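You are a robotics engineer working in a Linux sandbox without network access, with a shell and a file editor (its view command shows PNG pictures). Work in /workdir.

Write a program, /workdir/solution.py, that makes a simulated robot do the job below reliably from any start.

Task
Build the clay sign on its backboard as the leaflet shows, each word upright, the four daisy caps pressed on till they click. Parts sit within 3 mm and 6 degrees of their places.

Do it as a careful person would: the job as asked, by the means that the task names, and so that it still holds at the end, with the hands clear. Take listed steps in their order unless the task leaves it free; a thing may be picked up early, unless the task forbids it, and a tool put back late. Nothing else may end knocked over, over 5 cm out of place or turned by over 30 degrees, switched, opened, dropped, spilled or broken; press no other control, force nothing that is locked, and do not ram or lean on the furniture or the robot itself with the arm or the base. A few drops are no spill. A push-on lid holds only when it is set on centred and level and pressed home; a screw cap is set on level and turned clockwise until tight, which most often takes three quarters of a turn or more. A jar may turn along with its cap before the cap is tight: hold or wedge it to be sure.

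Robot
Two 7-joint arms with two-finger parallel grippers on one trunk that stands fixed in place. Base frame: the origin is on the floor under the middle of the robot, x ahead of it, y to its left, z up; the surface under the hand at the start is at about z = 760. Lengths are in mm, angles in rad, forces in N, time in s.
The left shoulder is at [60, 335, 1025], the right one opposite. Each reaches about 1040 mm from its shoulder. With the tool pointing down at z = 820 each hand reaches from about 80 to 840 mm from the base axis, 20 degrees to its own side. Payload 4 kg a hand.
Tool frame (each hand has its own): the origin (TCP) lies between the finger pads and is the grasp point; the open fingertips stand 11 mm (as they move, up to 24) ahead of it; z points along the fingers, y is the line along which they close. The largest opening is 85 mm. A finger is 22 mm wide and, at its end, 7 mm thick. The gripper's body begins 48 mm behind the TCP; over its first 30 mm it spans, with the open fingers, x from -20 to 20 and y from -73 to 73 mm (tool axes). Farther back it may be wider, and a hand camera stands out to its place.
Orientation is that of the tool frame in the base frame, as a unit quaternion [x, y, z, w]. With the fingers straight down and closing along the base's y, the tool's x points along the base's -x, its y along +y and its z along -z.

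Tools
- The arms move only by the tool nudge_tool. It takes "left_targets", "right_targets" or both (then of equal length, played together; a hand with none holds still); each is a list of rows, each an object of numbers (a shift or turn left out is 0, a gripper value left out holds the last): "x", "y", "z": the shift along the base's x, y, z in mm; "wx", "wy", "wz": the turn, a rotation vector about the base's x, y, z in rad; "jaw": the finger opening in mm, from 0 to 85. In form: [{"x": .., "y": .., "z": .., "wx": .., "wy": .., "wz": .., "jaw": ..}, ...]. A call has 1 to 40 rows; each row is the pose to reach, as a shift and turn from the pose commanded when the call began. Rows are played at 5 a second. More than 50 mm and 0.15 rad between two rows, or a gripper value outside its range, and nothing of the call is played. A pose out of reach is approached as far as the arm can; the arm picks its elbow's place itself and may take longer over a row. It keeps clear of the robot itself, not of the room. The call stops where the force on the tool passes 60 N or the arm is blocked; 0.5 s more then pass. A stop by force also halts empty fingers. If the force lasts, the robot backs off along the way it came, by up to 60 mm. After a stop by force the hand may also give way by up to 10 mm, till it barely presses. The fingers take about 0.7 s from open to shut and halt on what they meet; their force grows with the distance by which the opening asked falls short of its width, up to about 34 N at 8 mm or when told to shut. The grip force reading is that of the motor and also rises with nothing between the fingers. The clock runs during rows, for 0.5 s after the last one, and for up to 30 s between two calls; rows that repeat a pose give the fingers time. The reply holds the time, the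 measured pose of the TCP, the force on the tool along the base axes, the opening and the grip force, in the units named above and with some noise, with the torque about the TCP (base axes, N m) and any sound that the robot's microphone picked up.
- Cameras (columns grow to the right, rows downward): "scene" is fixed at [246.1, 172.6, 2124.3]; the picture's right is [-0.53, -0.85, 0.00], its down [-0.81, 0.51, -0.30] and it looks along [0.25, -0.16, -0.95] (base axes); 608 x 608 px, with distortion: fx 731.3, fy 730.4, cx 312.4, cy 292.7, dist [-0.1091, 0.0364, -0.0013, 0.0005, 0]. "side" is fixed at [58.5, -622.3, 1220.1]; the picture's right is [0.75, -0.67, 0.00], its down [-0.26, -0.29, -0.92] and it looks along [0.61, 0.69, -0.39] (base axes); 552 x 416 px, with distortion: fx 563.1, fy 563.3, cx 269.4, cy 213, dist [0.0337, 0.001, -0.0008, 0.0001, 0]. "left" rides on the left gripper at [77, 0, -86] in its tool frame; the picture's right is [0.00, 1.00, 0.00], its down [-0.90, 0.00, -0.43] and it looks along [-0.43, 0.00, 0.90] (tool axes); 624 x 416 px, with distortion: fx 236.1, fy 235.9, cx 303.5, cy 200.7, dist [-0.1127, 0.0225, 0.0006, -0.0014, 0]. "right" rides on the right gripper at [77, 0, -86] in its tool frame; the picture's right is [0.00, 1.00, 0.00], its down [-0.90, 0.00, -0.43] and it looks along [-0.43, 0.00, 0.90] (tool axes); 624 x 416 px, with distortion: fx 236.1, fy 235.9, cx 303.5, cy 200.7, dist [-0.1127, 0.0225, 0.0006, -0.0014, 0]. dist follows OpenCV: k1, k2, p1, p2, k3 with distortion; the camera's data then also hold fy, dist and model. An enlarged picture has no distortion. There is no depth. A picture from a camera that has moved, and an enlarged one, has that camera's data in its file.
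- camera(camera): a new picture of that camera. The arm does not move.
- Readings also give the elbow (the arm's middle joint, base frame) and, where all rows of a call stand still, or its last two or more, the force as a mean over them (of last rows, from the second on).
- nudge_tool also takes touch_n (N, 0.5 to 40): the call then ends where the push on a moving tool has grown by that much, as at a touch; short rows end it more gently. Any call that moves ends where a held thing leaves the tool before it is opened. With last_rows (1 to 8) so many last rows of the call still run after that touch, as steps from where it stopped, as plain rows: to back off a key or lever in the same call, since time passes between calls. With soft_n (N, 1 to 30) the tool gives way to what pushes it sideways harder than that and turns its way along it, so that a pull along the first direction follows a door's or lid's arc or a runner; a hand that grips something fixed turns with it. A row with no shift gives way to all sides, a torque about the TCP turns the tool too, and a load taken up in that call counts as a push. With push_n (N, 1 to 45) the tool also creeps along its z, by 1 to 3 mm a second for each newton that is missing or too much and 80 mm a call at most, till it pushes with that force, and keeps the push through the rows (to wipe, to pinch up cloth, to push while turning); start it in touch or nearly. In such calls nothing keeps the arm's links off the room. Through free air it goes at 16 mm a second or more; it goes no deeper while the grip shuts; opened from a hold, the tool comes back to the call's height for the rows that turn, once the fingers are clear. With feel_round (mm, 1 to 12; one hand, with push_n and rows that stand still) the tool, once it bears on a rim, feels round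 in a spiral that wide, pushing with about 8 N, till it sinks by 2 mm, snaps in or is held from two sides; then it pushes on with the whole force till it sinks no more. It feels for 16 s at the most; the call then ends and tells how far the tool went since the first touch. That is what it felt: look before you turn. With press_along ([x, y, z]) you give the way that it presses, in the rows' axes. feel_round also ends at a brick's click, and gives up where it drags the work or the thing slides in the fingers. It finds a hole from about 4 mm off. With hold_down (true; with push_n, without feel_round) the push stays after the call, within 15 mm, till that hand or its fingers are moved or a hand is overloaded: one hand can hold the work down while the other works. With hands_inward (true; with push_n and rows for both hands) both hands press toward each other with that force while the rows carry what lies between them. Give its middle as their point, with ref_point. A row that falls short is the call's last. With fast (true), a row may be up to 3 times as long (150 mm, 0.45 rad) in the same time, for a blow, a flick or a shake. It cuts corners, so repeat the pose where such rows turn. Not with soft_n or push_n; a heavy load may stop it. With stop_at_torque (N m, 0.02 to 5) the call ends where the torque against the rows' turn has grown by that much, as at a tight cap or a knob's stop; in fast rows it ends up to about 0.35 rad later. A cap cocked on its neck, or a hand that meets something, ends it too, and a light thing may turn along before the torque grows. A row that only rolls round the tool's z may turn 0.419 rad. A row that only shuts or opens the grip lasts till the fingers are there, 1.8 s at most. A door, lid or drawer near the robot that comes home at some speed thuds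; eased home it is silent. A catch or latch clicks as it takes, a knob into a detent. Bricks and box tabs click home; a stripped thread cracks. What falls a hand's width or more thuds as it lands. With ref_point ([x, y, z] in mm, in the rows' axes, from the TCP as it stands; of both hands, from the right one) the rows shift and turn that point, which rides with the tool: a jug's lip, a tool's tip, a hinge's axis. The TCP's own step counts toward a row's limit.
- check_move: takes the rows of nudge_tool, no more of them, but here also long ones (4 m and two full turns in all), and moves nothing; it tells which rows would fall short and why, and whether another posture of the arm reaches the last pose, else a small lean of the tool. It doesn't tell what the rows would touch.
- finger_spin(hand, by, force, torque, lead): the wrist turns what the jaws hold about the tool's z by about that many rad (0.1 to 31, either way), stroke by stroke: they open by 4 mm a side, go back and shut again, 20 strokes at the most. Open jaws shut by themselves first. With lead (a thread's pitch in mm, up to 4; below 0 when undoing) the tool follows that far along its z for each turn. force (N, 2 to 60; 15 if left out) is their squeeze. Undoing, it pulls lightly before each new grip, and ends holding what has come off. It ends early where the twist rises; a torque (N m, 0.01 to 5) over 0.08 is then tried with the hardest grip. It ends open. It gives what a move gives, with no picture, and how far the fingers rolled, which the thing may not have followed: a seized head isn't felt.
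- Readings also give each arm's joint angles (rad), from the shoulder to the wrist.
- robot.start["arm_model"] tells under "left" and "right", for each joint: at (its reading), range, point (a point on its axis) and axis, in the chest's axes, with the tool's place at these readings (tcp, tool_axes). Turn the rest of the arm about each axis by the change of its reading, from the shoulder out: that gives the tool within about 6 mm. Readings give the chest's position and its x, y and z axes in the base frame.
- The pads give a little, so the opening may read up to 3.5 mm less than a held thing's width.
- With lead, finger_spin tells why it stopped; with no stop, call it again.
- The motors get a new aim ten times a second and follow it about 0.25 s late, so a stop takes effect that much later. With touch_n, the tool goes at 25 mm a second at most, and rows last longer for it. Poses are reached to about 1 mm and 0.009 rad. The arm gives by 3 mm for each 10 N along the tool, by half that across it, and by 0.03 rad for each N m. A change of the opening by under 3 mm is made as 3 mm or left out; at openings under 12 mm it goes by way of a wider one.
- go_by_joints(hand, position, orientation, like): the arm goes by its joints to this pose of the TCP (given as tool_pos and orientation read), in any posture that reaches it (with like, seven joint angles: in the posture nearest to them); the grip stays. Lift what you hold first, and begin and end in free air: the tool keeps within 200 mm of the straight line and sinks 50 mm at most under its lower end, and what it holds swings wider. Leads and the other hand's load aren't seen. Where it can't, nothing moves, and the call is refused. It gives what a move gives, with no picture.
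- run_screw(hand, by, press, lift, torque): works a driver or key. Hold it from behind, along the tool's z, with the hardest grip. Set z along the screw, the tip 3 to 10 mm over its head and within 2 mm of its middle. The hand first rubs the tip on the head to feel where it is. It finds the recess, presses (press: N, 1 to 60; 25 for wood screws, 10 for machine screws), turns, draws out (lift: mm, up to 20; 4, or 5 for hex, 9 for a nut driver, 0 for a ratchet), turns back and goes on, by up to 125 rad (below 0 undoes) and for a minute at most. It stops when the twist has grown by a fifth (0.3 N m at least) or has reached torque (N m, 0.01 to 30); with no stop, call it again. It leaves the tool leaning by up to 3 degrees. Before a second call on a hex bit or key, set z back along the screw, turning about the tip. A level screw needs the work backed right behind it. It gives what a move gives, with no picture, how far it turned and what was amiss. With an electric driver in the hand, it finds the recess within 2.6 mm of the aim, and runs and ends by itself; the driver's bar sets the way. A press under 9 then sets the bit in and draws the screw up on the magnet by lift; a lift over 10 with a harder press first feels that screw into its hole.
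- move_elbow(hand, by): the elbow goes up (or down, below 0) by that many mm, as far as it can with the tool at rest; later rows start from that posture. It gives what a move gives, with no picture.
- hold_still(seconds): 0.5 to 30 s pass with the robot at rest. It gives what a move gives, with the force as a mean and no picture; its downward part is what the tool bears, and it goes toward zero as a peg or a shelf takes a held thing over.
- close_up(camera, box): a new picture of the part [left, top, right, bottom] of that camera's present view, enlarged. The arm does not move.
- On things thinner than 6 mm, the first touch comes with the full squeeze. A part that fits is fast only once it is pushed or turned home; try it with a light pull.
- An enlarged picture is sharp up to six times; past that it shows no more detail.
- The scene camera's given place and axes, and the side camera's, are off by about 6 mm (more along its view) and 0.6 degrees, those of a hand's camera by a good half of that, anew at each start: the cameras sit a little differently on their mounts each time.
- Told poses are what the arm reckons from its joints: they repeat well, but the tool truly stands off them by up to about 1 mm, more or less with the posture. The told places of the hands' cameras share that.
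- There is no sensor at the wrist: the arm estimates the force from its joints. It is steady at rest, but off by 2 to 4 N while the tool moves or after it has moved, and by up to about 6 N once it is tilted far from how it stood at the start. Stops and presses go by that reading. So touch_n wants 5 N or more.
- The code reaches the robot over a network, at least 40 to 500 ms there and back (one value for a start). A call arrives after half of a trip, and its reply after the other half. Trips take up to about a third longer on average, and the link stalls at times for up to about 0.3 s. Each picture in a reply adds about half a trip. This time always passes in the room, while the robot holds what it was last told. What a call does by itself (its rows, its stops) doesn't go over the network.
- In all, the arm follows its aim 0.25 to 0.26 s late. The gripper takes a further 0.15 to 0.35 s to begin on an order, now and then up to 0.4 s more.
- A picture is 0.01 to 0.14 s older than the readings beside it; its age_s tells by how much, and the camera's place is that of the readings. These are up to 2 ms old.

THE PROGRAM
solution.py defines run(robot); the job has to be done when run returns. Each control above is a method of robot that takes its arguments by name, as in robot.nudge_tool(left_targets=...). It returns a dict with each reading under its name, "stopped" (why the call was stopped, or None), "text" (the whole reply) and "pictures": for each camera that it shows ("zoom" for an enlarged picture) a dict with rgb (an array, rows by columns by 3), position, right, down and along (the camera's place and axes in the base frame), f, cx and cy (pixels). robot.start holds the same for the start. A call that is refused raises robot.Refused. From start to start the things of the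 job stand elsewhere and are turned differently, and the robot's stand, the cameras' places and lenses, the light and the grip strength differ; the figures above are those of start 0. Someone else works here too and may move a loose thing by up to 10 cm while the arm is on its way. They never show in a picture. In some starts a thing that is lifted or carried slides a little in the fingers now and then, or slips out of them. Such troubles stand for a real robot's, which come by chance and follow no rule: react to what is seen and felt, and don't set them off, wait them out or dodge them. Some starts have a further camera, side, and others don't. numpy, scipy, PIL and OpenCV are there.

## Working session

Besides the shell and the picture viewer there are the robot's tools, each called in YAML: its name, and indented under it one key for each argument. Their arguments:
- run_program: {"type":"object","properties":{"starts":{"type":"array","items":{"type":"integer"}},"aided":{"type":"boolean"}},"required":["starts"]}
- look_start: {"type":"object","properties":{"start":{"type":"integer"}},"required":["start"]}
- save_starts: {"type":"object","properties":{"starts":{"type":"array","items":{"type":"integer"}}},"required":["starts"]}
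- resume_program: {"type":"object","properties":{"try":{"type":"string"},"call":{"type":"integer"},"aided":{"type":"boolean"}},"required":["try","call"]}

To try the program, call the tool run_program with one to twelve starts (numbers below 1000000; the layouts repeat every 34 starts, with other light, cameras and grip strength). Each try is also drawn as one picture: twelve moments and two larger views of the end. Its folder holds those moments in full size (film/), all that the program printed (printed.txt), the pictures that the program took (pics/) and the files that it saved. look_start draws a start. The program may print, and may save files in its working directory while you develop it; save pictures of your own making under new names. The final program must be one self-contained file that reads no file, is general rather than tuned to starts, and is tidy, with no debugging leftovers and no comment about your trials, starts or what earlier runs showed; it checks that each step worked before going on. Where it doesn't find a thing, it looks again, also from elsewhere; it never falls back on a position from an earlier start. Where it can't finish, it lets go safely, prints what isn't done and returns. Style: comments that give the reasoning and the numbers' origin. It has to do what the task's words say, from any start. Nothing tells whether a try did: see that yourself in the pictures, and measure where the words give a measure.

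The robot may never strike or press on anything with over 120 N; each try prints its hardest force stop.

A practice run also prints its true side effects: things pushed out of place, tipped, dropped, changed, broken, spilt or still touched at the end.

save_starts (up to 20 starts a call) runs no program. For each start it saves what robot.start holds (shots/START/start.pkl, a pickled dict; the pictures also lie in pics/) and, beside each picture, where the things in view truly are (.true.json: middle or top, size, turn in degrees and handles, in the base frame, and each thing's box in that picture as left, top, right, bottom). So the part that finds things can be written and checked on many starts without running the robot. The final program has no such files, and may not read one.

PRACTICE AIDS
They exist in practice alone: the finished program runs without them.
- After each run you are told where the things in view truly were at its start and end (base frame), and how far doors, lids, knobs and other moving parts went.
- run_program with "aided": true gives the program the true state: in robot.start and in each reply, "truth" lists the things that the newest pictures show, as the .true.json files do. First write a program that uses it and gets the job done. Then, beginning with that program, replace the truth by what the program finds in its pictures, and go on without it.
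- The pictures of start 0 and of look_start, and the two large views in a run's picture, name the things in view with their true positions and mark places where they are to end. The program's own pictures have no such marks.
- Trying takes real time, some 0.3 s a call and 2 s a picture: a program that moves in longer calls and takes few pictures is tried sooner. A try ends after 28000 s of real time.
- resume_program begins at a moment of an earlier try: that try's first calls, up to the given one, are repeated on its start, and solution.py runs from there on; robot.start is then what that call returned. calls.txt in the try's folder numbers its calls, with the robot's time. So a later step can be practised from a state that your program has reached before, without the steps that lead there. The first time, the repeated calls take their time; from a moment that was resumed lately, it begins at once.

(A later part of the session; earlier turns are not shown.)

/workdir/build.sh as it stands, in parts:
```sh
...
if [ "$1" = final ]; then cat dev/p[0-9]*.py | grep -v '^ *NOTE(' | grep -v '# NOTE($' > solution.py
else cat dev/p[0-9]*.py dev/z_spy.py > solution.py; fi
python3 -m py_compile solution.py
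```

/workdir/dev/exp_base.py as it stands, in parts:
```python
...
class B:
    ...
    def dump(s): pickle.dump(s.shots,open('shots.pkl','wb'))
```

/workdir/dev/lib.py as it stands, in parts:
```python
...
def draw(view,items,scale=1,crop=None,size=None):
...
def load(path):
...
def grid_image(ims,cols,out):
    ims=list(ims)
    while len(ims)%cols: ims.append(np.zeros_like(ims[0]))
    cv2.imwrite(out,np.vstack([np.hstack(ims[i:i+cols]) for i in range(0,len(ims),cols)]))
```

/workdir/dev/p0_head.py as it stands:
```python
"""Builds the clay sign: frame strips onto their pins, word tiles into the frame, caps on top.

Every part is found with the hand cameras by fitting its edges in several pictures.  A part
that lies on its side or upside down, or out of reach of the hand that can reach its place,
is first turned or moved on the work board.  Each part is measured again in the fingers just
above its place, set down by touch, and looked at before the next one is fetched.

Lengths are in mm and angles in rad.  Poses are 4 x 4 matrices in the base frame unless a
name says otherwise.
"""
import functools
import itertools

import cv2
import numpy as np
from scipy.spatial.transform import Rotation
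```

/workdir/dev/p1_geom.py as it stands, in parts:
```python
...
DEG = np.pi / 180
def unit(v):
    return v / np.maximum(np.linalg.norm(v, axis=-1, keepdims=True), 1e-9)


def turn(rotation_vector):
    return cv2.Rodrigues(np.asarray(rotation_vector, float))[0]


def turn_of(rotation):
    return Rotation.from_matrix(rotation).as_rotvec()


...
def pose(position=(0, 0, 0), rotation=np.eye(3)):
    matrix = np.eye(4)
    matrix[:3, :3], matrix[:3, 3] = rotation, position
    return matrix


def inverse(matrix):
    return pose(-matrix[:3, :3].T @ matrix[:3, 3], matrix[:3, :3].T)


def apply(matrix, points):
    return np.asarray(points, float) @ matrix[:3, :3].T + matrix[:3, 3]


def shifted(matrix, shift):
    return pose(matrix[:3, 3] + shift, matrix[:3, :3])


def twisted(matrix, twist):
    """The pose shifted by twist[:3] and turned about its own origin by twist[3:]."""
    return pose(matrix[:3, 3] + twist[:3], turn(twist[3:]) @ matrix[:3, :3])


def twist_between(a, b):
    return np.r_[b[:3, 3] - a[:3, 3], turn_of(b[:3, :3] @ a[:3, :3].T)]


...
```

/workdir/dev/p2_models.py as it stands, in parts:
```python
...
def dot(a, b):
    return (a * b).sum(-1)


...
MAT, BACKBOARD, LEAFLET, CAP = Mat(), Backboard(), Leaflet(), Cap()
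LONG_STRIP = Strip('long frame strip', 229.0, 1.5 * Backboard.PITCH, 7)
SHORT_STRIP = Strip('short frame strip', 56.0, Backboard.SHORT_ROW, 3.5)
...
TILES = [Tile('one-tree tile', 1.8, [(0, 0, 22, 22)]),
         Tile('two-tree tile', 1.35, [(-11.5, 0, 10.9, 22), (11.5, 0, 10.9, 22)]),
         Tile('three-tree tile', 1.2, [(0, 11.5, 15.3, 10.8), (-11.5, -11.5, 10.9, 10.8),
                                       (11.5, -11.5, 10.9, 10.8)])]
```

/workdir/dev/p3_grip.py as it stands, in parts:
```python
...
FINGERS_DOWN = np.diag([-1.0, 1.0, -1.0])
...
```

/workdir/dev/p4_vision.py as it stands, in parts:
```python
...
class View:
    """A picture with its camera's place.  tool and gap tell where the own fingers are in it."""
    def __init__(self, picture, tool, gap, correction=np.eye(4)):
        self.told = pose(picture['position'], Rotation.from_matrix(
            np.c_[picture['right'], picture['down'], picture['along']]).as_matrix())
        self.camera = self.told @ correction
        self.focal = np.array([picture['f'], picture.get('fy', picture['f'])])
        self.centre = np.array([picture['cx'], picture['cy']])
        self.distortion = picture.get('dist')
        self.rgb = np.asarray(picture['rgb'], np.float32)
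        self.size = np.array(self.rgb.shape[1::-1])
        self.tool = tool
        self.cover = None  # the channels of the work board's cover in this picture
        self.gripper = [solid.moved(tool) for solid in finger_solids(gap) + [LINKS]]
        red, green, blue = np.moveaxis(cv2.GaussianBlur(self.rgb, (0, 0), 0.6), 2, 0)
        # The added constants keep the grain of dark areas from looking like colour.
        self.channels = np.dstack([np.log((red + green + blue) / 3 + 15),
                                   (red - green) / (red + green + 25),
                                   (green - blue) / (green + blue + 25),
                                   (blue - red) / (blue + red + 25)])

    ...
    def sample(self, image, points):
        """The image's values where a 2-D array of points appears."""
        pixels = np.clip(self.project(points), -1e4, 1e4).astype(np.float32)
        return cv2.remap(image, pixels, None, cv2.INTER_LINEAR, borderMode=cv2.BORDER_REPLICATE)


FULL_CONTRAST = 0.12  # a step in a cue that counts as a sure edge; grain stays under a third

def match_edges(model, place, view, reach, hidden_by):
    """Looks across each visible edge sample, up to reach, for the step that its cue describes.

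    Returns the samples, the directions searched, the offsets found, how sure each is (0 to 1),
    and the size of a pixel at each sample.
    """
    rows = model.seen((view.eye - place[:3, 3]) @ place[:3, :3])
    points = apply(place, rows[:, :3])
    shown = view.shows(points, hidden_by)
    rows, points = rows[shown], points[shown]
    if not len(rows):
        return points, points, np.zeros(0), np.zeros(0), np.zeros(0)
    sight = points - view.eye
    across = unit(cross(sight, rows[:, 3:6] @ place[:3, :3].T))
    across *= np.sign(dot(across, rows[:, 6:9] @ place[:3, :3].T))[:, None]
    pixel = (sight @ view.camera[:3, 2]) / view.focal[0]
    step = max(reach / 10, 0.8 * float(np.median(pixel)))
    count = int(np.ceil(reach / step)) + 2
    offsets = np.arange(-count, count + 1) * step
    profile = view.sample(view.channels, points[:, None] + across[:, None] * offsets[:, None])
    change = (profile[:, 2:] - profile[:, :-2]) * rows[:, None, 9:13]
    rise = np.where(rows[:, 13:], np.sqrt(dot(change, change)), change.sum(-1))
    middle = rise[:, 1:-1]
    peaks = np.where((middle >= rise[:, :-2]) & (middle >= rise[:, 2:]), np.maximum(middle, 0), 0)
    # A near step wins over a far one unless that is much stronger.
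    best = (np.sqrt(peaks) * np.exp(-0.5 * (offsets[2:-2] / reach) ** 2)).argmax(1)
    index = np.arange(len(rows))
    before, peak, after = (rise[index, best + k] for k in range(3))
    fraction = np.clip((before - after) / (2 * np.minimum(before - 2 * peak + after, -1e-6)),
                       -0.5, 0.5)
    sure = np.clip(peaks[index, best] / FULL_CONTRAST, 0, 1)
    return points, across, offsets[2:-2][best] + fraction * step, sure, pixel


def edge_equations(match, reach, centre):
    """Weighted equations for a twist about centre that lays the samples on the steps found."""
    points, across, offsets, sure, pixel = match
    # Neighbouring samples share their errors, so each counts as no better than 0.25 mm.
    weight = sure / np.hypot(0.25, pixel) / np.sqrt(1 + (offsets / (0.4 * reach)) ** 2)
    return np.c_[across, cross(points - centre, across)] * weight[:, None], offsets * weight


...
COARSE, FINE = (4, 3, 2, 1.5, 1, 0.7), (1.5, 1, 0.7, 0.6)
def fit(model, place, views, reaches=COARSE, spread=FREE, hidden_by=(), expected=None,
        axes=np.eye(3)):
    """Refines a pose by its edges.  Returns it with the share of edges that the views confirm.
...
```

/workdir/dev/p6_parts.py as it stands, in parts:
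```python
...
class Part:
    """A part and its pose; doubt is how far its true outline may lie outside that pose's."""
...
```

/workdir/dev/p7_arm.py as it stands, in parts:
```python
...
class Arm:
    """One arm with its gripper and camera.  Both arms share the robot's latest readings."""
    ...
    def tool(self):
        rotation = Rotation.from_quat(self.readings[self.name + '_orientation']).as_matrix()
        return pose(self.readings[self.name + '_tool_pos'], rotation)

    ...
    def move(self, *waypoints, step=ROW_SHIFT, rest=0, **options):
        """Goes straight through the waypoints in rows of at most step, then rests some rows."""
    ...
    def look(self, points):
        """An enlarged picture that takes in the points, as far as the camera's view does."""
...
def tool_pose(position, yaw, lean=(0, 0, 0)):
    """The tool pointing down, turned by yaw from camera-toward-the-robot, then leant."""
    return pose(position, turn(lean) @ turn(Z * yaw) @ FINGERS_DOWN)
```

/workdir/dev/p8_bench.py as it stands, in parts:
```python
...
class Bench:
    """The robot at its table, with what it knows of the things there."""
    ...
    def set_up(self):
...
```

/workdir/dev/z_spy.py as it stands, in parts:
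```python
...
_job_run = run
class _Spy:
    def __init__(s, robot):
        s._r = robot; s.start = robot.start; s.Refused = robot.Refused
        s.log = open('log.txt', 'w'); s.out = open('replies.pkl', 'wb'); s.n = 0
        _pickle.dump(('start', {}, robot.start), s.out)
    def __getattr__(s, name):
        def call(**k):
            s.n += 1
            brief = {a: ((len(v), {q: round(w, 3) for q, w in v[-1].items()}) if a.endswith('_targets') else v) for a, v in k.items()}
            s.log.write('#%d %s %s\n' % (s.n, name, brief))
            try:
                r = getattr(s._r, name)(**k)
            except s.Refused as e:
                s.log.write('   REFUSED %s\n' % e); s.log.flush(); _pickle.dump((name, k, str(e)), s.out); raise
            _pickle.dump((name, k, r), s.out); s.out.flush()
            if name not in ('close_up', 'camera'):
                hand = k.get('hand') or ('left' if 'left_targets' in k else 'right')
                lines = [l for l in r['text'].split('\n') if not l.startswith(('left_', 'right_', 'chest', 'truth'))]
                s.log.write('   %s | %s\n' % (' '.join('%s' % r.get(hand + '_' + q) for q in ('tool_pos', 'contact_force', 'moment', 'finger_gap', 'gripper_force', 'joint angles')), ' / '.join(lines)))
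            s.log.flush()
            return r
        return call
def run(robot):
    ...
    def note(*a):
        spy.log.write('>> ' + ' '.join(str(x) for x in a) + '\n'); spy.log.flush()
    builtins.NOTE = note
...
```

```bash
cd /workdir; python3 - <<'EOF'
p='dev/z_spy.py'; s=open(p).read()
s=s.replace("""            _pickle.dump((name, k, r), s.out); s.out.flush()
""","""            if name == 'close_up' and _benches:
                b = _benches[-1]
                k = dict(k, state=dict(mat=b.mat, board=b.board, leaflet=b.leaflet, corr={a.name: a.correction for a in b.arms}, cover={a.name: a.cover for a in b.arms},
                                       filled=[x.filled for x in b.seats], parts=[(p.model.name, p.place, p.doubt) for p in b.parts]))
            _pickle.dump((name, k, r), s.out); s.out.flush()
""")
s=s.replace("class _Spy:","""_benches = []
_init = Bench.__init__
def _registering(self, robot):
    _init(self, robot); _benches.append(self)
Bench.__init__ = _registering
class _Spy:""")
s=s.replace("""if not l.startswith(('left_', 'right_', 'chest', 'truth'))]""","""if not l.startswith(('left_', 'right_', 'chest', 'truth', 'left joints', 'right joints'))]""")
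s=s.replace("""' '.join(str(x) for x in a)""","""' '.join('%.2f' % x if isinstance(x, (float, np.floating)) else str(x) for x in a)""")
open(p,'w').write(s)
EOF
cat >> dev/lib.py <<'EOF'
def replies(run):
    f=open(f'/workdir/runs/{run}/replies.pkl','rb'); out=[]
    try:
        while 1: out.append(pickle.load(f))
    except (EOFError,pickle.UnpicklingError): return out
MODELS={m.name:m for m in [LONG_STRIP,SHORT_STRIP,CAP]+TILES}
class Rec:
    """A recorded try; view(n) is the picture of call n, bench(n) the state then."""
    def __init__(s,run):
        s.R=replies(run); s.start=s.R[0][2]; s.state0=None
        if not any('state' in k for n,k,r in s.R):
            class Fake:
                start=s.start; Refused=KeyError; i=0
                def __getattr__(f,name):
                    def call(**k):
                        Fake.i+=1; r=s.R[Fake.i][2]
                        if isinstance(r,str): raise KeyError(r)
                        return r
                    return call
            b=Bench(Fake()); b.set_up()
            s.state0=dict(mat=b.mat,board=b.board,leaflet=b.leaflet,corr={a.name:a.correction for a in b.arms},cover={a.name:a.cover for a in b.arms},filled=[0]*13,parts=[(p.model.name,p.place,p.doubt) for p in b.parts])
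    def bench(s,n):
        b=Bench(s); st=s.state0 or next(k['state'] for _,k,_ in s.R[n:] if 'state' in k)
        b.mat,b.board,b.leaflet=st['mat'],st['board'],st['leaflet']
        for a in b.arms: a.correction=st['corr'][a.name]; a.cover=st['cover'][a.name]
        for x,f in zip(b.seats,st['filled']): x.filled=f
        b.parts=[Part(MODELS[m],p,d) for m,p,d in st['parts']]
        for _,k,r in s.R[1:n+1]:
            if isinstance(r,dict): b.arms[0].readings.update({q:w for q,w in r.items() if q!='pictures'})
        for a in b.arms: a.aim=a.tool
        return b
    def view(s,n):
        b=s.bench(n); _,k,r=s.R[n]; a=b.arms[k['camera']=='right']
        a.look=lambda pts: View(r['pictures']['zoom'],a.tool,a.gap,a.correction)
        return b.look(a,None)
import builtins; builtins.NOTE=print
EOF
cat > /tmp/t17.py <<'EOF'
import sys; sys.path.insert(0,'/workdir/dev')
from lib import *
r=Rec('009_start2'); pickle.dump(r.state0,open('/tmp/st2.pkl','wb'))
T=pose((692.55,54.18,773.16),turn(-Z*89*DEG))
vs=[r.view(n) for n in (36,38,40,42,47)]
print([v.size for v in vs])
ims=[]
for v in vs:
    im=draw(v,[(LONG_STRIP,T)] if v is not vs[-1] else []); c=np.zeros((624,640,3),np.uint8); h,w=im.shape[:2]; c[:min(h,624),:min(w,640)]=im[:624,:640]; ims.append(c)
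grid_image(ims,3,'/tmp/a.png')
for dy in range(0,9): print(dy,fit(LONG_STRIP,shifted(T,Y*dy),vs[:3],(2,1.5)+FINE)[1], fit(LONG_STRIP,shifted(T,Y*dy),vs[:3],(2,1.5)+FINE)[0][:3,3])
EOF
python3 /tmp/t17.py
```

```text
[array([624, 414]), array([624, 414]), array([624, 414]), array([624, 414]), array([624, 414])]
0 0.7182869666560486 [692.55  54.2  773.16]
1 0.7459513975082317 [692.52  56.77 773.16]
2 0.8331208045947184 [692.5   59.11 773.13]
3 0.8699989923699346 [692.5   59.82 773.11]
4 0.8706291113838264 [692.5   59.87 773.11]
5 0.8709158454259838 [692.51  59.88 773.11]
6 0.870614054840583 [692.5   59.88 773.11]
7 0.8706540064017273 [692.51  59.89 773.11]
8 0.8702139233771627 [692.51  59.89 773.11]
```

View /tmp/a.png

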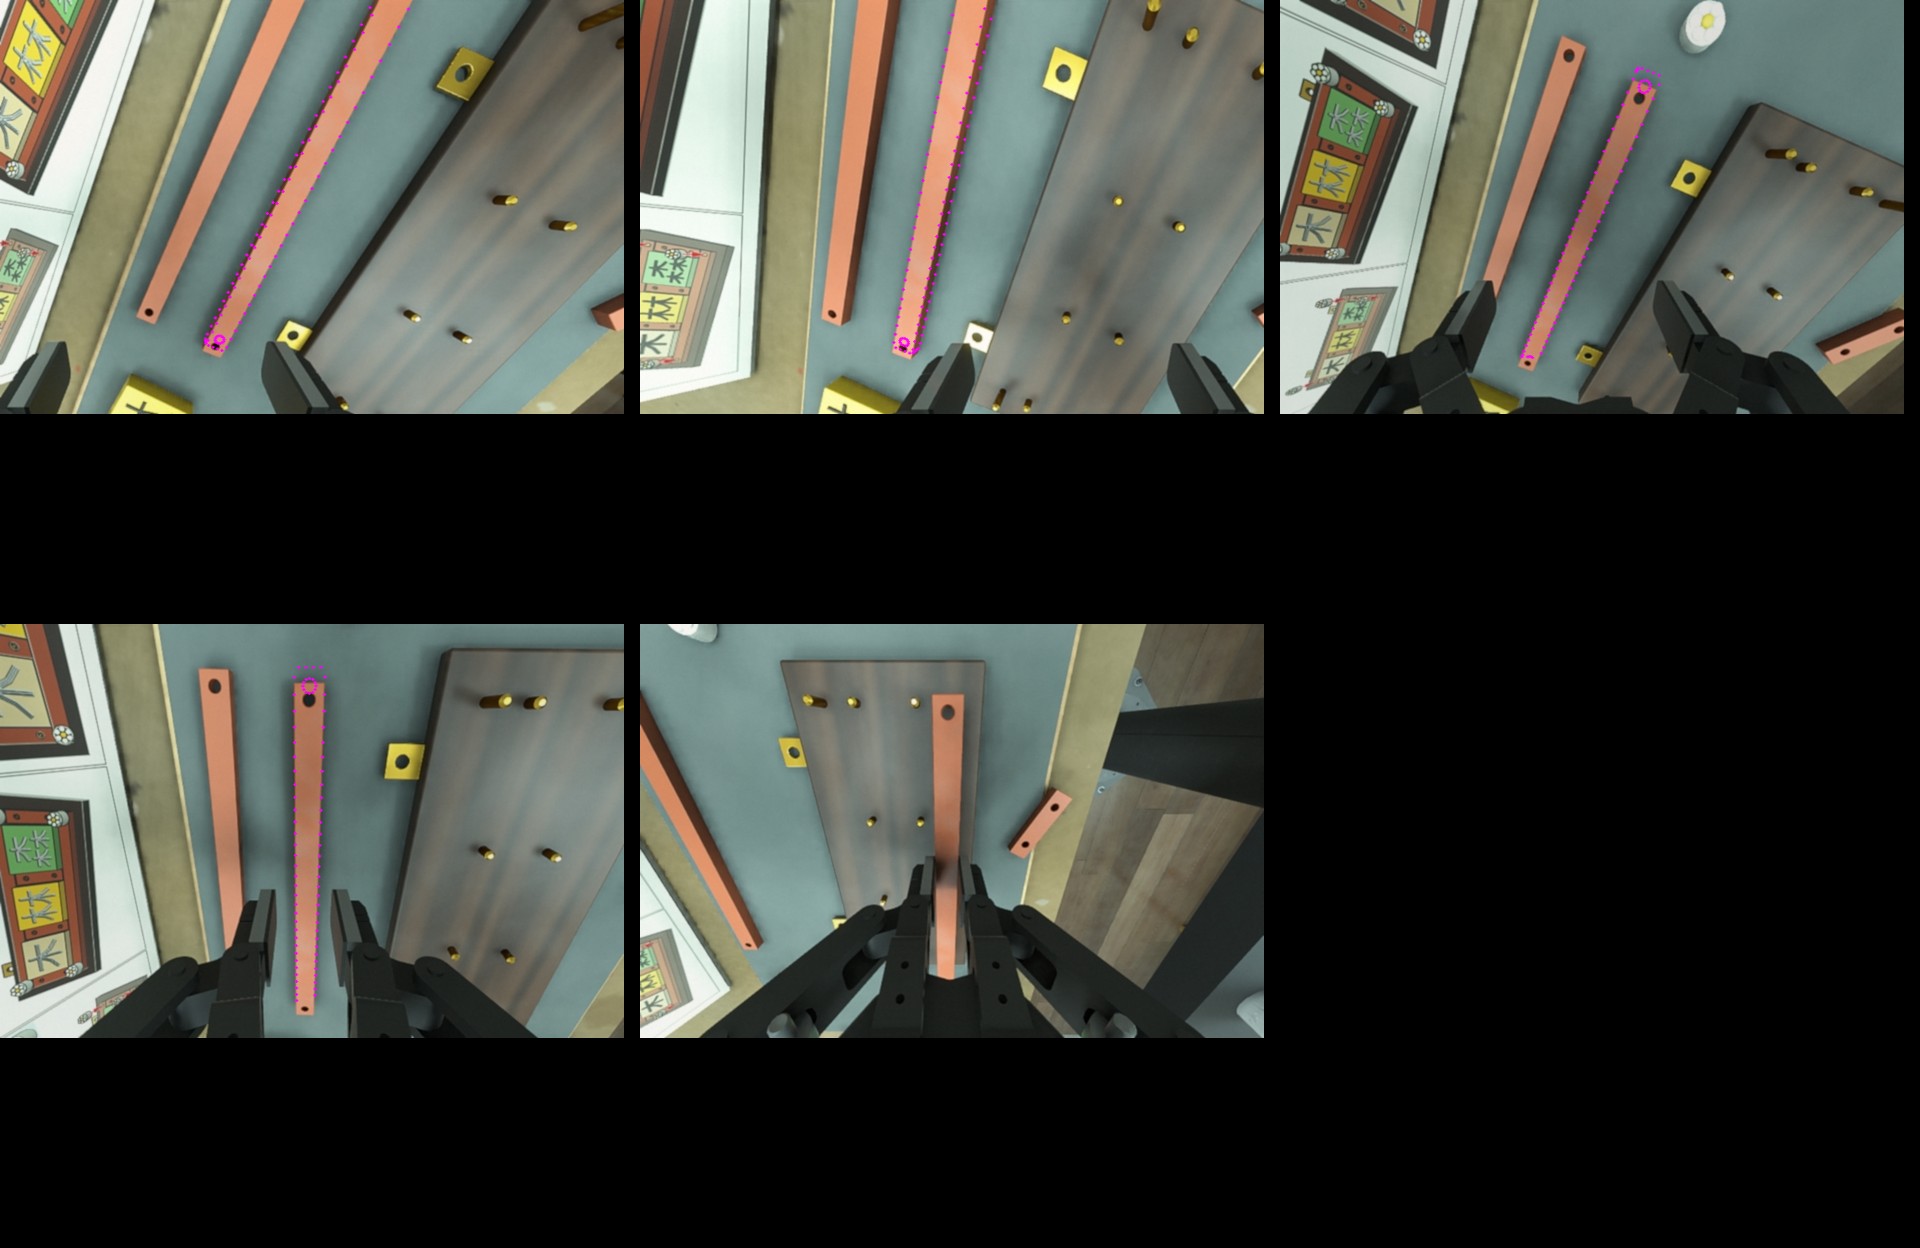

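```bash
cd /workdir; cat dev/p0_head.py dev/p1_geom.py dev/p2_models.py dev/p3_grip.py dev/p4_vision.py dev/p7_arm.py > solution.py; cat >> solution.py <<'EOF'
def run(robot):
    np.set_printoptions(precision=2, suppress=True, linewidth=200)
    readings = {k: v for k, v in robot.start.items() if k != 'pictures'}
    arm = Arm(robot, 'left', readings)
    base = tool_pose((520, 100, 900), 1.5)
    arm.move(base, rest=2)
    f = open('exp.txt', 'w')
    S = np.array([1, 1, 1, 57.3, 57.3, 57.3])
    def show(tag): print(tag, 'aim', twist_between(base, arm.aim) * S, 'tool', twist_between(base, arm.tool) * S, file=f)
    show('start')
    for k in (0, 5):
        for v in list(np.arange(1, 9) * 0.25) + list(np.arange(7, -1, -1) * 0.25):
            t = np.zeros(6); t[k] = v / S[k] / (2 if k > 2 else 1)
            arm.move(twisted(base, t), rest=1); show('axis%d' % k)
    rng = np.random.default_rng(0)
    for i in range(10):
        g = twisted(base, rng.normal(size=6) * (6, 6, 2, 0.01, 0.01, 0.01))
        arm.move(g, rest=2)
        errs = [twist_between(g, arm.tool) * S]
        for j in range(3):
            arm.move(twisted(arm.aim, twist_between(arm.tool, g)), rest=1)
            errs.append(twist_between(g, arm.tool) * S)
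        print('iter', *[e[[0, 1, 5]] for e in errs], file=f)
    f.close()
EOF
```

```text
(no output)
```

run_program:
  starts: [4]
  aided: true

```text
start 4: the program ran to its end; ended at 76 s after 73 calls; force stops 0; side effects: none; picture: runs/010_start4/film.png
truly, at the start (base frame, mm): long frame strip middle [593.0, -40.0, 773.0], turned -89.0 degrees; long frame strip middle [641.0, -45.0, 773.0], turned -91.0 degrees; short frame strip middle [556.0, -283.0, 773.0], turned 84.0 degrees; short frame strip middle [603.0, -326.0, 773.0], turned -65.0 degrees; short frame strip middle [379.0, -143.0, 773.0], turned -30.0 degrees; short frame strip middle [544.0, -220.0, 773.0], turned 34.0 degrees; word tile middle [500.0, 153.0, 777.0], turned -88.0 degrees; word tile middle [636.0, 143.0, 777.0], turned 28.0 degrees; word tile middle [391.0, 208.0, 777.0], turned -176.0 degrees; daisy cap middle [357.0, -330.0, 766.0], turned 17.0 degrees; daisy cap middle [443.0, -328.0, 775.0], turned 13.0 degrees; daisy cap middle [664.0, -244.0, 775.0], turned -172.0 degrees; daisy cap middle [459.0, -294.0, 775.0], turned 110.0 degrees; sign backboard middle [489.0, -40.0, 783.0], turned -90.0 degrees; sign work board middle [520.0, -40.0, 764.0], turned -90.0 degrees
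truly, at the end (base frame, mm): long frame strip middle [593.0, -40.0, 773.0], turned -89.0 degrees; long frame strip middle [641.0, -45.0, 773.0], turned -91.0 degrees; short frame strip middle [556.0, -283.0, 773.0], turned 84.0 degrees; short frame strip middle [603.0, -326.0, 773.0], turned -65.0 degrees; short frame strip middle [379.0, -143.0, 773.0], turned -30.0 degrees; short frame strip middle [544.0, -220.0, 773.0], turned 34.0 degrees; word tile middle [500.0, 153.0, 777.0], turned -88.0 degrees; word tile middle [636.0, 143.0, 777.0], turned 28.0 degrees; word tile middle [391.0, 208.0, 777.0], turned -176.0 degrees; daisy cap middle [357.0, -330.0, 766.0], turned 17.0 degrees; daisy cap middle [443.0, -328.0, 775.0], turned 13.0 degrees; daisy cap middle [664.0, -244.0, 775.0], turned -172.0 degrees; daisy cap middle [459.0, -294.0, 775.0], turned 110.0 degrees; sign backboard middle [489.0, -40.0, 783.0], turned -90.0 degrees; sign work board middle [520.0, -40.0, 764.0], turned -90.0 degrees; clay sign leaflet middle [804.0, -49.0, 893.0], turned -95.0 degrees
```

```bash
cd /workdir; cat $(ls -d runs/01*_start4 | tail -1)/exp.txt
```

```text
start aim [0. 0. 0. 0. 0. 0.] tool [ 0.1   0.   -0.3   0.32 -0.01 -0.16]
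axis0 aim [0.25 0.   0.   0.   0.   0.  ] tool [ 0.    0.   -0.1   0.32 -0.01 -0.16]
axis0 aim [0.5 0.  0.  0.  0.  0. ] tool [ 0.    0.   -0.2   0.32 -0.01 -0.16]
axis0 aim [0.75 0.   0.   0.   0.   0.  ] tool [ 0.    0.   -0.2   0.32 -0.01 -0.16]
axis0 aim [1. 0. 0. 0. 0. 0.] tool [ 1.1  -0.1  -0.3   0.32 -0.01 -0.16]
axis0 aim [1.25 0.   0.   0.   0.   0.  ] tool [ 1.1  -0.2  -0.2   0.32 -0.01 -0.16]
axis0 aim [1.5 0.  0.  0.  0.  0. ] tool [ 1.1  -0.2  -0.2   0.32 -0.01 -0.16]
axis0 aim [1.75 0.   0.   0.   0.   0.  ] tool [ 1.1  -0.2  -0.3   0.32 -0.01 -0.16]
axis0 aim [2. 0. 0. 0. 0. 0.] tool [ 1.1  -0.2  -0.3   0.32 -0.01 -0.16]
axis0 aim [1.75 0.   0.   0.   0.   0.  ] tool [ 1.1  -0.2  -0.3   0.32 -0.01 -0.16]
axis0 aim [1.5 0.  0.  0.  0.  0. ] tool [ 1.1  -0.2  -0.3   0.32 -0.01 -0.16]
axis0 aim [1.25 0.   0.   0.   0.   0.  ] tool [ 1.1  -0.2  -0.3   0.32 -0.01 -0.16]
axis0 aim [1. 0. 0. 0. 0. 0.] tool [ 1.1  -0.2  -0.3   0.32 -0.01 -0.16]
axis0 aim [0.75 0.   0.   0.   0.   0.  ] tool [ 1.1  -0.2  -0.3   0.32 -0.01 -0.16]
axis0 aim [0.5 0.  0.  0.  0.  0. ] tool [ 0.2   0.1   0.    0.32 -0.01 -0.16]
axis0 aim [0.25 0.   0.   0.   0.   0.  ] tool [ 0.2   0.2  -0.1   0.32 -0.01 -0.16]
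axis0 aim [0. 0. 0. 0. 0. 0.] tool [ 0.2   0.1  -0.1   0.32 -0.01 -0.16]
axis5 aim [0.   0.   0.   0.   0.   0.13] tool [ 0.2   0.1  -0.1   0.32 -0.01 -0.16]
axis5 aim [0.   0.   0.   0.   0.   0.25] tool [ 0.2   0.2  -0.1   0.32 -0.01  0.33]
axis5 aim [0.   0.   0.   0.   0.   0.37] tool [ 0.2   0.2  -0.1   0.32 -0.01  0.33]
axis5 aim [0.  0.  0.  0.  0.  0.5] tool [ 0.2   0.2  -0.1   0.32 -0.01  0.33]
axis5 aim [0.   0.   0.   0.   0.   0.62] tool [ 0.2   0.2  -0.1   0.32 -0.01  0.33]
axis5 aim [0.   0.   0.   0.   0.   0.75] tool [ 0.2   0.1  -0.1   0.32 -0.01  0.82]
axis5 aim [0.   0.   0.   0.   0.   0.87] tool [ 0.2   0.1  -0.1   0.32 -0.01  0.82]
axis5 aim [0. 0. 0. 0. 0. 1.] tool [ 0.2   0.2  -0.1   0.32 -0.01  0.82]
axis5 aim [0.   0.   0.   0.   0.   0.87] tool [ 0.2   0.2  -0.1   0.32 -0.01  0.82]
axis5 aim [0.   0.   0.   0.   0.   0.75] tool [ 0.2   0.1  -0.1   0.32 -0.01  0.82]
axis5 aim [0.   0.   0.   0.   0.   0.62] tool [ 0.2   0.2  -0.1   0.32 -0.01  0.82]
axis5 aim [0.  0.  0.  0.  0.  0.5] tool [ 0.3   0.2  -0.1   0.32 -0.01  0.33]
axis5 aim [0.   0.   0.   0.   0.   0.37] tool [ 0.2   0.2  -0.1   0.32 -0.01  0.33]
axis5 aim [0.   0.   0.   0.   0.   0.25] tool [ 0.2   0.2  -0.1   0.32 -0.01  0.33]
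axis5 aim [0.   0.   0.   0.   0.   0.13] tool [ 0.2   0.2  -0.1   0.32 -0.01  0.33]
axis5 aim [0. 0. 0. 0. 0. 0.] tool [ 0.2   0.2  -0.1   0.32 -0.01  0.33]
iter [-0.25 -0.61  0.12] [0.45 0.49 0.12] [ 0.15 -0.41 -0.29] [-0.15  0.29  0.12]
iter [-0.32 -0.28 -0.18] [-0.12 -0.18  0.22] [0.28 0.42 0.38] [ 0.38 -0.38 -0.59]
iter [ 0.25 -0.29  0.1 ] [-0.55  0.11  0.1 ] [ 0.55  0.01 -0.38] [-0.55  0.01  0.1 ]
iter [-0.37  0.04  0.29] [-0.37  0.04 -0.28] [ 0.73 -0.36 -0.28] [-0.17  0.34  0.21]
iter [ 0.08  0.24 -0.2 ] [-0.12 -0.86  0.37] [-0.12  0.74 -0.04] [-0.22 -0.06 -0.04]
iter [ 0.06  0.36 -0.12] [-0.14 -0.34 -0.12] [-0.14 -0.64  0.37] [ 0.26  0.16 -0.12]
iter [-0.08 -0.12 -0.21] [-0.18 -0.12  0.27] [-0.08  0.28 -0.22] [0.12 0.18 0.27]
iter [-0.08 -0.19 -0.07] [-0.08  0.01 -0.07] [ 0.42  0.11 -0.07] [-0.68  0.51 -0.07]
iter [-0.31 -0.19  0.19] [ 0.19 -0.19 -0.29] [ 0.09 -0.19  0.2 ] [0.19 1.11 0.19]
iter [-0.17 -0.57 -0.02] [-0.07  0.73 -0.02] [-0.07 -0.37 -0.02] [-0.17 -0.17 -0.03]
```

```bash
cd /workdir; cat > /tmp/t18.py <<'EOF'
import sys,re; sys.path.insert(0,'/workdir/dev')
from lib import *
import time
r=Rec('009_start4')
L=open('/workdir/runs/009_start4/log.txt').read().split('\n'); n=0; ims=[]
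S=np.array([1,1,1,57,57,57])
for l in L:
    if l.startswith('#'): n=int(l[1:].split()[0])
    if l.startswith('>> PLAN'):
        m=[x for x in MODELS.values() if x.name in l.split('[')[0]][0]
        pitch=float(re.search(r"', (-?[\d.]+), array",l).group(1)); pos=np.array(eval(re.search(r"array\((\[.*?\])\)",l).group(1)))
    if l.startswith('>> sight'):
        v=r.view(n); best=None
        for yaw in ([0,90,180,270] if m in TILES else [0]):
            held=pose(pos,(turn(Z*yaw*DEG)@turn(Y*pitch*DEG)@FINGERS_DOWN).T); e=v.tool@held
            res=[fit(m,e,[v],COARSE,sp,axes=v.tool[:3,:3]) for sp in ((2,.7,.7,.02,.04,.02),(6,.7,5,.02,.25,.02))]
            if best is None or res[0][1]>best[0][0][1]: best=res,held
        res,held=best
        print(m.name[:9],*['%.2f %s'%(s,twist_between(held,inverse(v.tool)@p)*S) for p,s in res])
        if m is CAP or len(ims)<1 or (m is SHORT_STRIP and len(ims)<2): ims.append(draw(v,[(m,res[1][0])],crop=(res[1][0][:3,3],36),size=420))
grid_image(ims,3,'/tmp/a.png')
EOF
python3 /tmp/t18.py
```

```text
long fram 0.79 [ 0.14  0.42 -0.27  0.03  1.55 -0.32] 0.93 [ 0.15  0.03 -5.58 -0.02 -1.57 -0.09]
long fram 0.80 [-0.56 -0.38 -0.28  0.    1.77  0.25] 0.95 [-0.91  0.14 -7.29  0.08 -1.61 -0.04]
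short fra 0.92 [ 1.03  0.41 -0.5   0.48 -0.04  0.04] 0.93 [ 1.76  0.43 -1.51  0.56  0.7   0.09]
short fra 0.93 [ 2.02  0.25 -0.71  0.19  0.1  -0.17] 0.95 [ 3.18  0.29 -2.31  0.24  1.3  -0.18]
short fra 0.83 [ 0.91 -0.16 -0.63 -0.09  0.53 -0.1 ] 0.86 [ 1.87 -0.22 -2.19 -0.11  1.4  -0.18]
short fra 0.94 [ 0.58 -0.06 -0.6   0.03  0.87  0.13] 0.96 [ 1.6  -0.   -1.98 -0.06  1.88  0.16]
one-tree  0.92 [ 0.37  0.27 -0.06 -0.19  0.32 -0.09] 0.92 [ 0.4   0.27 -0.1  -0.18  0.35 -0.09]
two-tree  0.92 [ 0.52 -0.01 -0.15 -0.41 -0.28  0.35] 0.92 [ 0.58 -0.02 -0.21 -0.4  -0.24  0.36]
three-tre 0.93 [ 0.04 -0.18  0.06 -0.34  0.37 -0.01] 0.93 [ 0.04 -0.18  0.06 -0.35  0.39 -0.01]
daisy cap 0.75 [ 0.58  0.08  0.11  0.16  0.25 -0.  ] 0.75 [ 0.53  0.08  0.18  0.17  0.34 -0.  ]
daisy cap 0.78 [-0.49 -0.04 -0.53  0.05 -1.   -0.  ] 0.79 [ 0.92 -0.02 -2.57  0.2  -1.33 -0.02]
daisy cap 0.77 [ 0.9  -0.2  -0.13  0.21  0.03 -0.  ] 0.79 [ 1.39 -0.17 -0.82  0.15 -0.06 -0.  ]
daisy cap 0.75 [ 0.65  0.09  0.06  0.1   0.19 -0.  ] 0.73 [ 0.07  0.08  1.07 -0.01  1.11  0.  ]
```

View /tmp/a.png

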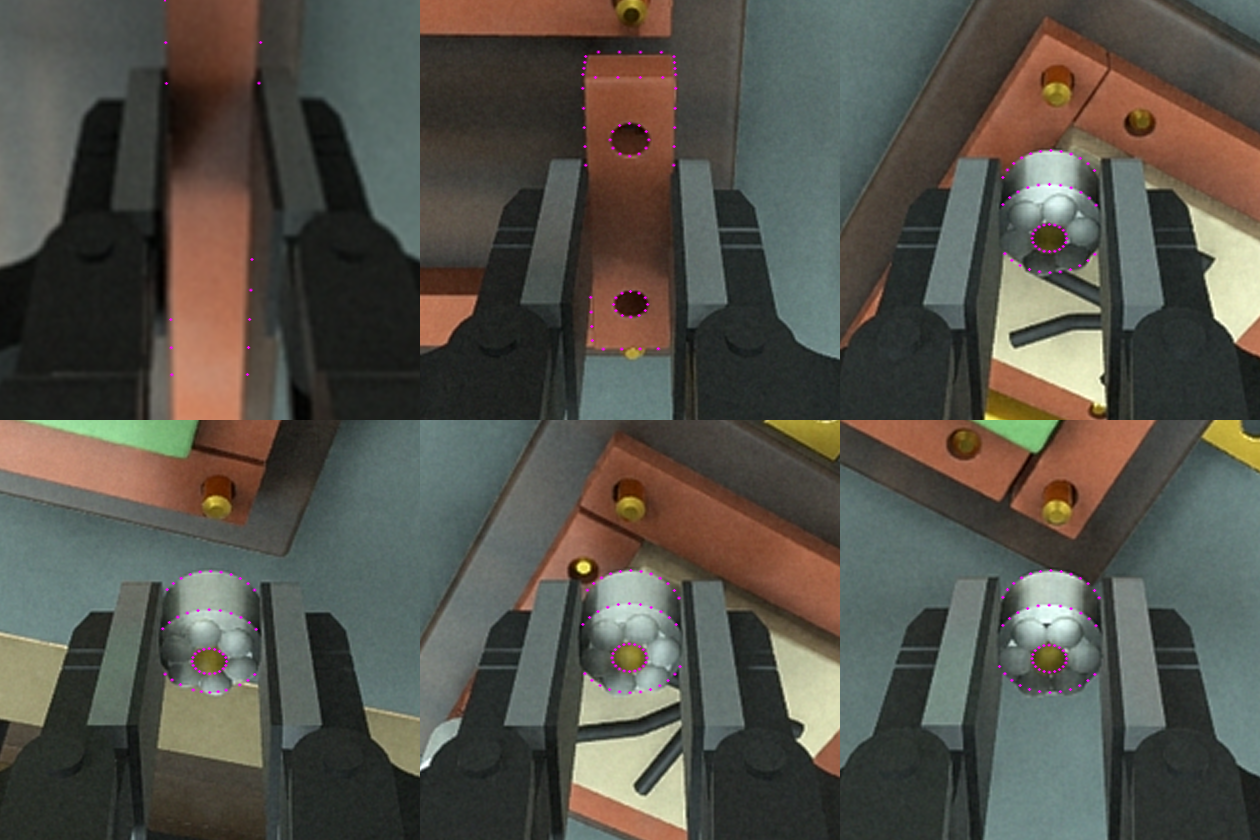

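```bash
cd /workdir; cp dev/p4_vision.py /tmp/p4_old.py; python3 - <<'EOF'
p='dev/p4_vision.py'; s=open(p).read()
s=s.replace("""        self.rgb = np.asarray(picture['rgb'], np.float32)
""","""        self.rgb = cv2.GaussianBlur(np.asarray(picture['rgb'], np.float32), (0, 0), 0.6)
""")
s=s.replace("np.moveaxis(cv2.GaussianBlur(self.rgb, (0, 0), 0.6), 2, 0)","np.moveaxis(self.rgb, 2, 0)")
old=s[s.index("    count = int(np.ceil(reach / step)) + 2"):s.index("def edge_equations")]
new='''    count = int(np.ceil(reach / step)) + 2
    offsets = np.arange(-count, count + 1) * step
    profile = view.sample(view.channels, points[:, None] + across[:, None] * offsets[:, None])
    change = (profile[:, 2:] - profile[:, :-2]) * rows[:, None, 9:13]
    rise = np.where(rows[:, 13:], np.sqrt(dot(change, change)), change.sum(-1))
    middle = rise[:, 1:-1]
    peaks = np.where((middle >= rise[:, :-2]) & (middle >= rise[:, 2:]), np.maximum(middle, 0), 0)
    # A near step wins over a far one unless that is much stronger.
    best = (np.sqrt(peaks) * np.exp(-0.5 * (offsets[2:-2] / reach) ** 2)).argmax(1)
    sure = np.clip(peaks[np.arange(len(rows)), best] / FULL_CONTRAST, 0, 1)
    # Ratios and logarithms pull a blurred step toward its dark side, so it is pinned down
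    # as the centre of the change in the plain colours.
    near = offsets[2:-2][best, None] + np.arange(-3, 4) * step
    colours = view.sample(view.rgb, points[:, None] + across[:, None] * near[..., None])
    slope = dot(np.diff(colours, axis=1), unit(colours[:, 4:5] - colours[:, 2:3]))
    weight = np.maximum(slope, 1e-3) ** 2
    found = dot(weight, near[:, 1:] - step / 2) / weight.sum(1)
    return points, across, found, sure, pixel


'''
s=s.replace(old,new)
open(p,'w').write(s)
EOF
python3 /tmp/t18.py; cat /tmp/t10.py | head -40
```

```text
long fram 0.89 [ 0.54  0.03 -0.08 -0.02 -0.67 -0.05] 0.94 [ 0.68 -0.02 -1.59 -0.01 -1.87 -0.01]
long fram 0.86 [-0.9   0.   -0.04  0.02 -0.28 -0.02] 0.93 [-0.9   0.1  -1.76  0.03 -1.33 -0.08]
short fra 0.94 [-0.53  0.45 -0.05  0.42 -0.29  0.18] 0.94 [-0.53  0.45 -0.05  0.43 -0.3   0.19]
short fra 0.97 [ 0.35  0.26 -0.13  0.17 -0.17 -0.11] 0.97 [ 0.44  0.26 -0.27  0.16 -0.07 -0.11]
short fra 0.92 [-0.65 -0.08 -0.15 -0.11 -0.38 -0.04] 0.92 [-0.58 -0.09 -0.28 -0.1  -0.36 -0.05]
short fra 0.95 [-1.05 -0.13 -0.11  0.01  0.52  0.02] 0.95 [-0.97 -0.12 -0.2   0.01  0.61  0.02]
one-tree  0.92 [-0.47  0.27 -0.4  -0.17  0.74 -0.14] 0.92 [-0.38  0.27 -0.51 -0.16  0.82 -0.15]
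two-tree  0.93 [-0.48 -0.01 -0.31 -0.48 -0.17  0.2 ] 0.94 [-0.4  -0.01 -0.41 -0.47 -0.1   0.21]
three-tre 0.94 [-0.8  -0.17 -0.28 -0.31  0.65 -0.11] 0.95 [-0.74 -0.17 -0.36 -0.29  0.72 -0.09]
daisy cap 0.76 [-0.54  0.05 -0.02  0.14  0.03  0.  ] 0.76 [-0.63  0.04  0.09  0.14 -0.02  0.  ]
daisy cap 0.77 [-1.59 -0.02 -0.72  0.04 -1.11 -0.  ] 0.80 [ 0.19  0.04 -3.35  0.18 -1.55 -0.02]
daisy cap 0.75 [-0.18 -0.14 -0.29  0.25  0.03 -0.  ] 0.77 [ 0.72 -0.11 -1.61  0.28 -0.14  0.  ]
daisy cap 0.74 [-0.44  0.1  -0.17  0.09 -0.14 -0.  ] 0.70 [-0.97  0.06  0.77  0.08  0.51 -0.  ]
import sys; sys.path.insert(0,'/workdir/dev')
from lib import *
import time
ims=[]; res=[]
for f in sets():
    d=load(f); vs=d['groups']['survey']
    m,sc=fit(MAT,d['mat'],vs,WIDE+COARSE,ON_ITS_LEVEL)
    l=find_leaflet(vs,m); hid=[LEAFLET.solid.moved(l)]
    for tag,vs in d['groups'].items():
        if tag[0][:4]!=sys.argv[1]: continue
        for v in vs:
            if v.cover is None: v.cover=d['groups']['survey'][0].cover
        t=d['T'][tag]; c=np.array(t['centre']); t0=time.time()
        r=[(measure(M,vs,c+(4,-3,0),22,m,hid),M) for M in {'dais':[CAP],'shor':[SHORT_STRIP],'word':TILES,'long':[LONG_STRIP]}[sys.argv[1]]]
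        (p,s),M=max(r,key=lambda x:x[0][1])
        if p is None: print(f[14:27],tag[1],'none'); continue
        print(f[14:27],tag[1],M.name[:3],'err',apply(p,M.solid.place[:3,3])-c,'tilt %.1f/%d'%(np.arccos(p[2,2])/DEG,t['tilt']),'score %.2f'%s,np.round([fit(M,p,[v],(0.6,),np.full(6,1e-4),hid)[1] for v in vs],2),'%.1fs'%(time.time()-t0))
        for v in vs: ims.append(draw(v,[(M,p)],crop=(c,17 if M is CAP else 42),size=200))
        res.append((M.name,p,vs,hid))
grid_image(ims[:54],9,'/tmp/a.png')
pickle.dump([(n,p,[v.__dict__|{'gripper':[]} for v in vs]) for n,p,vs,h in res],open('/tmp/res_%s.pkl'%sys.argv[1],'wb'))
```

```bash
cd /workdir; cat > /tmp/t19.py <<'EOF'
import sys,re; sys.path.insert(0,'/workdir/dev')
from lib import *
new=match_edges
src=open('/tmp/p4_old.py').read(); ns=dict(globals()); exec(src[src.index('def match_edges'):src.index('def edge_equations')],ns); old=ns['match_edges']
import lib
for run in ('009_start4','009_start2'):
    R=replies(run)
    for name,f in (('old',old),('new',new)):
        lib.match_edges=f
        r=Rec(run); st=r.state0
        print(run,name,*[(st['corr'][h][:3,3],turn_of(st['corr'][h][:3,:3])/DEG) for h in ('left','right')],st['board'][:3,3])
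    ns_=[i for i,(n,k,_) in enumerate(R[:34]) if n=='close_up']
    acc={}
    for n in ns_:
        v=r.view(n); b,_=fit(BACKBOARD,st['board'],[v],FINE,(1,1,.01,1e-4,1e-4,.01))
        P,A,off,sure,px=match_edges(BACKBOARD,b,v,0.8,())
        l=apply(inverse(b),P)
        for p,o,s,q in zip(l,off,sure,px):
            if s<0.6: continue
            k='pin' if abs(p[0])<115 and abs(p[1])<45 else ('end' if abs(p[0])>126 else 'side')+(' top' if p[2]>-6 else ' foot')
            acc.setdefault(k,[]).append(o)
    print({k:(len(x),round(float(np.median(x)),2)) for k,x in acc.items()})
EOF
python3 /tmp/t19.py
```

```text
009_start4 old (array([-3.67,  0.94,  3.22]), array([-0.14,  0.05,  0.06])) (array([ 3.18, -3.38,  0.27]), array([-0.55,  0.38, -0.47])) [479.86 -39.53 780.94]
009_start4 new (array([-3.77,  2.5 ,  2.84]), array([ 0.19,  0.09, -0.02])) (array([ 3.25, -1.55,  0.01]), array([-0.17,  0.37, -0.4 ])) [479.76 -39.7  780.94]
{'side top': (356, 0.21), 'end top': (176, 0.22), 'pin': (2139, 0.11), 'side foot': (188, 0.01), 'end foot': (84, 0.23)}
009_start2 old (array([-1.8 , -2.58, -6.28]), array([ 0.07, -0.08,  0.09])) (array([ 1.13, -0.1 ,  0.78]), array([-0.33, -0.07, -0.18])) [580.14  59.88 780.83]
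009_start2 new (array([-1.99, -1.6 , -6.79]), array([ 0.23, -0.03, -0.03])) (array([1.28, 1.59, 0.66]), array([ 0.02, -0.12, -0.05])) [580.18  59.67 780.83]
{'side top': (394, 0.25), 'end top': (172, 0.3), 'pin': (2126, 0.11), 'side foot': (151, 0.06), 'end foot': (84, 0.39)}
```

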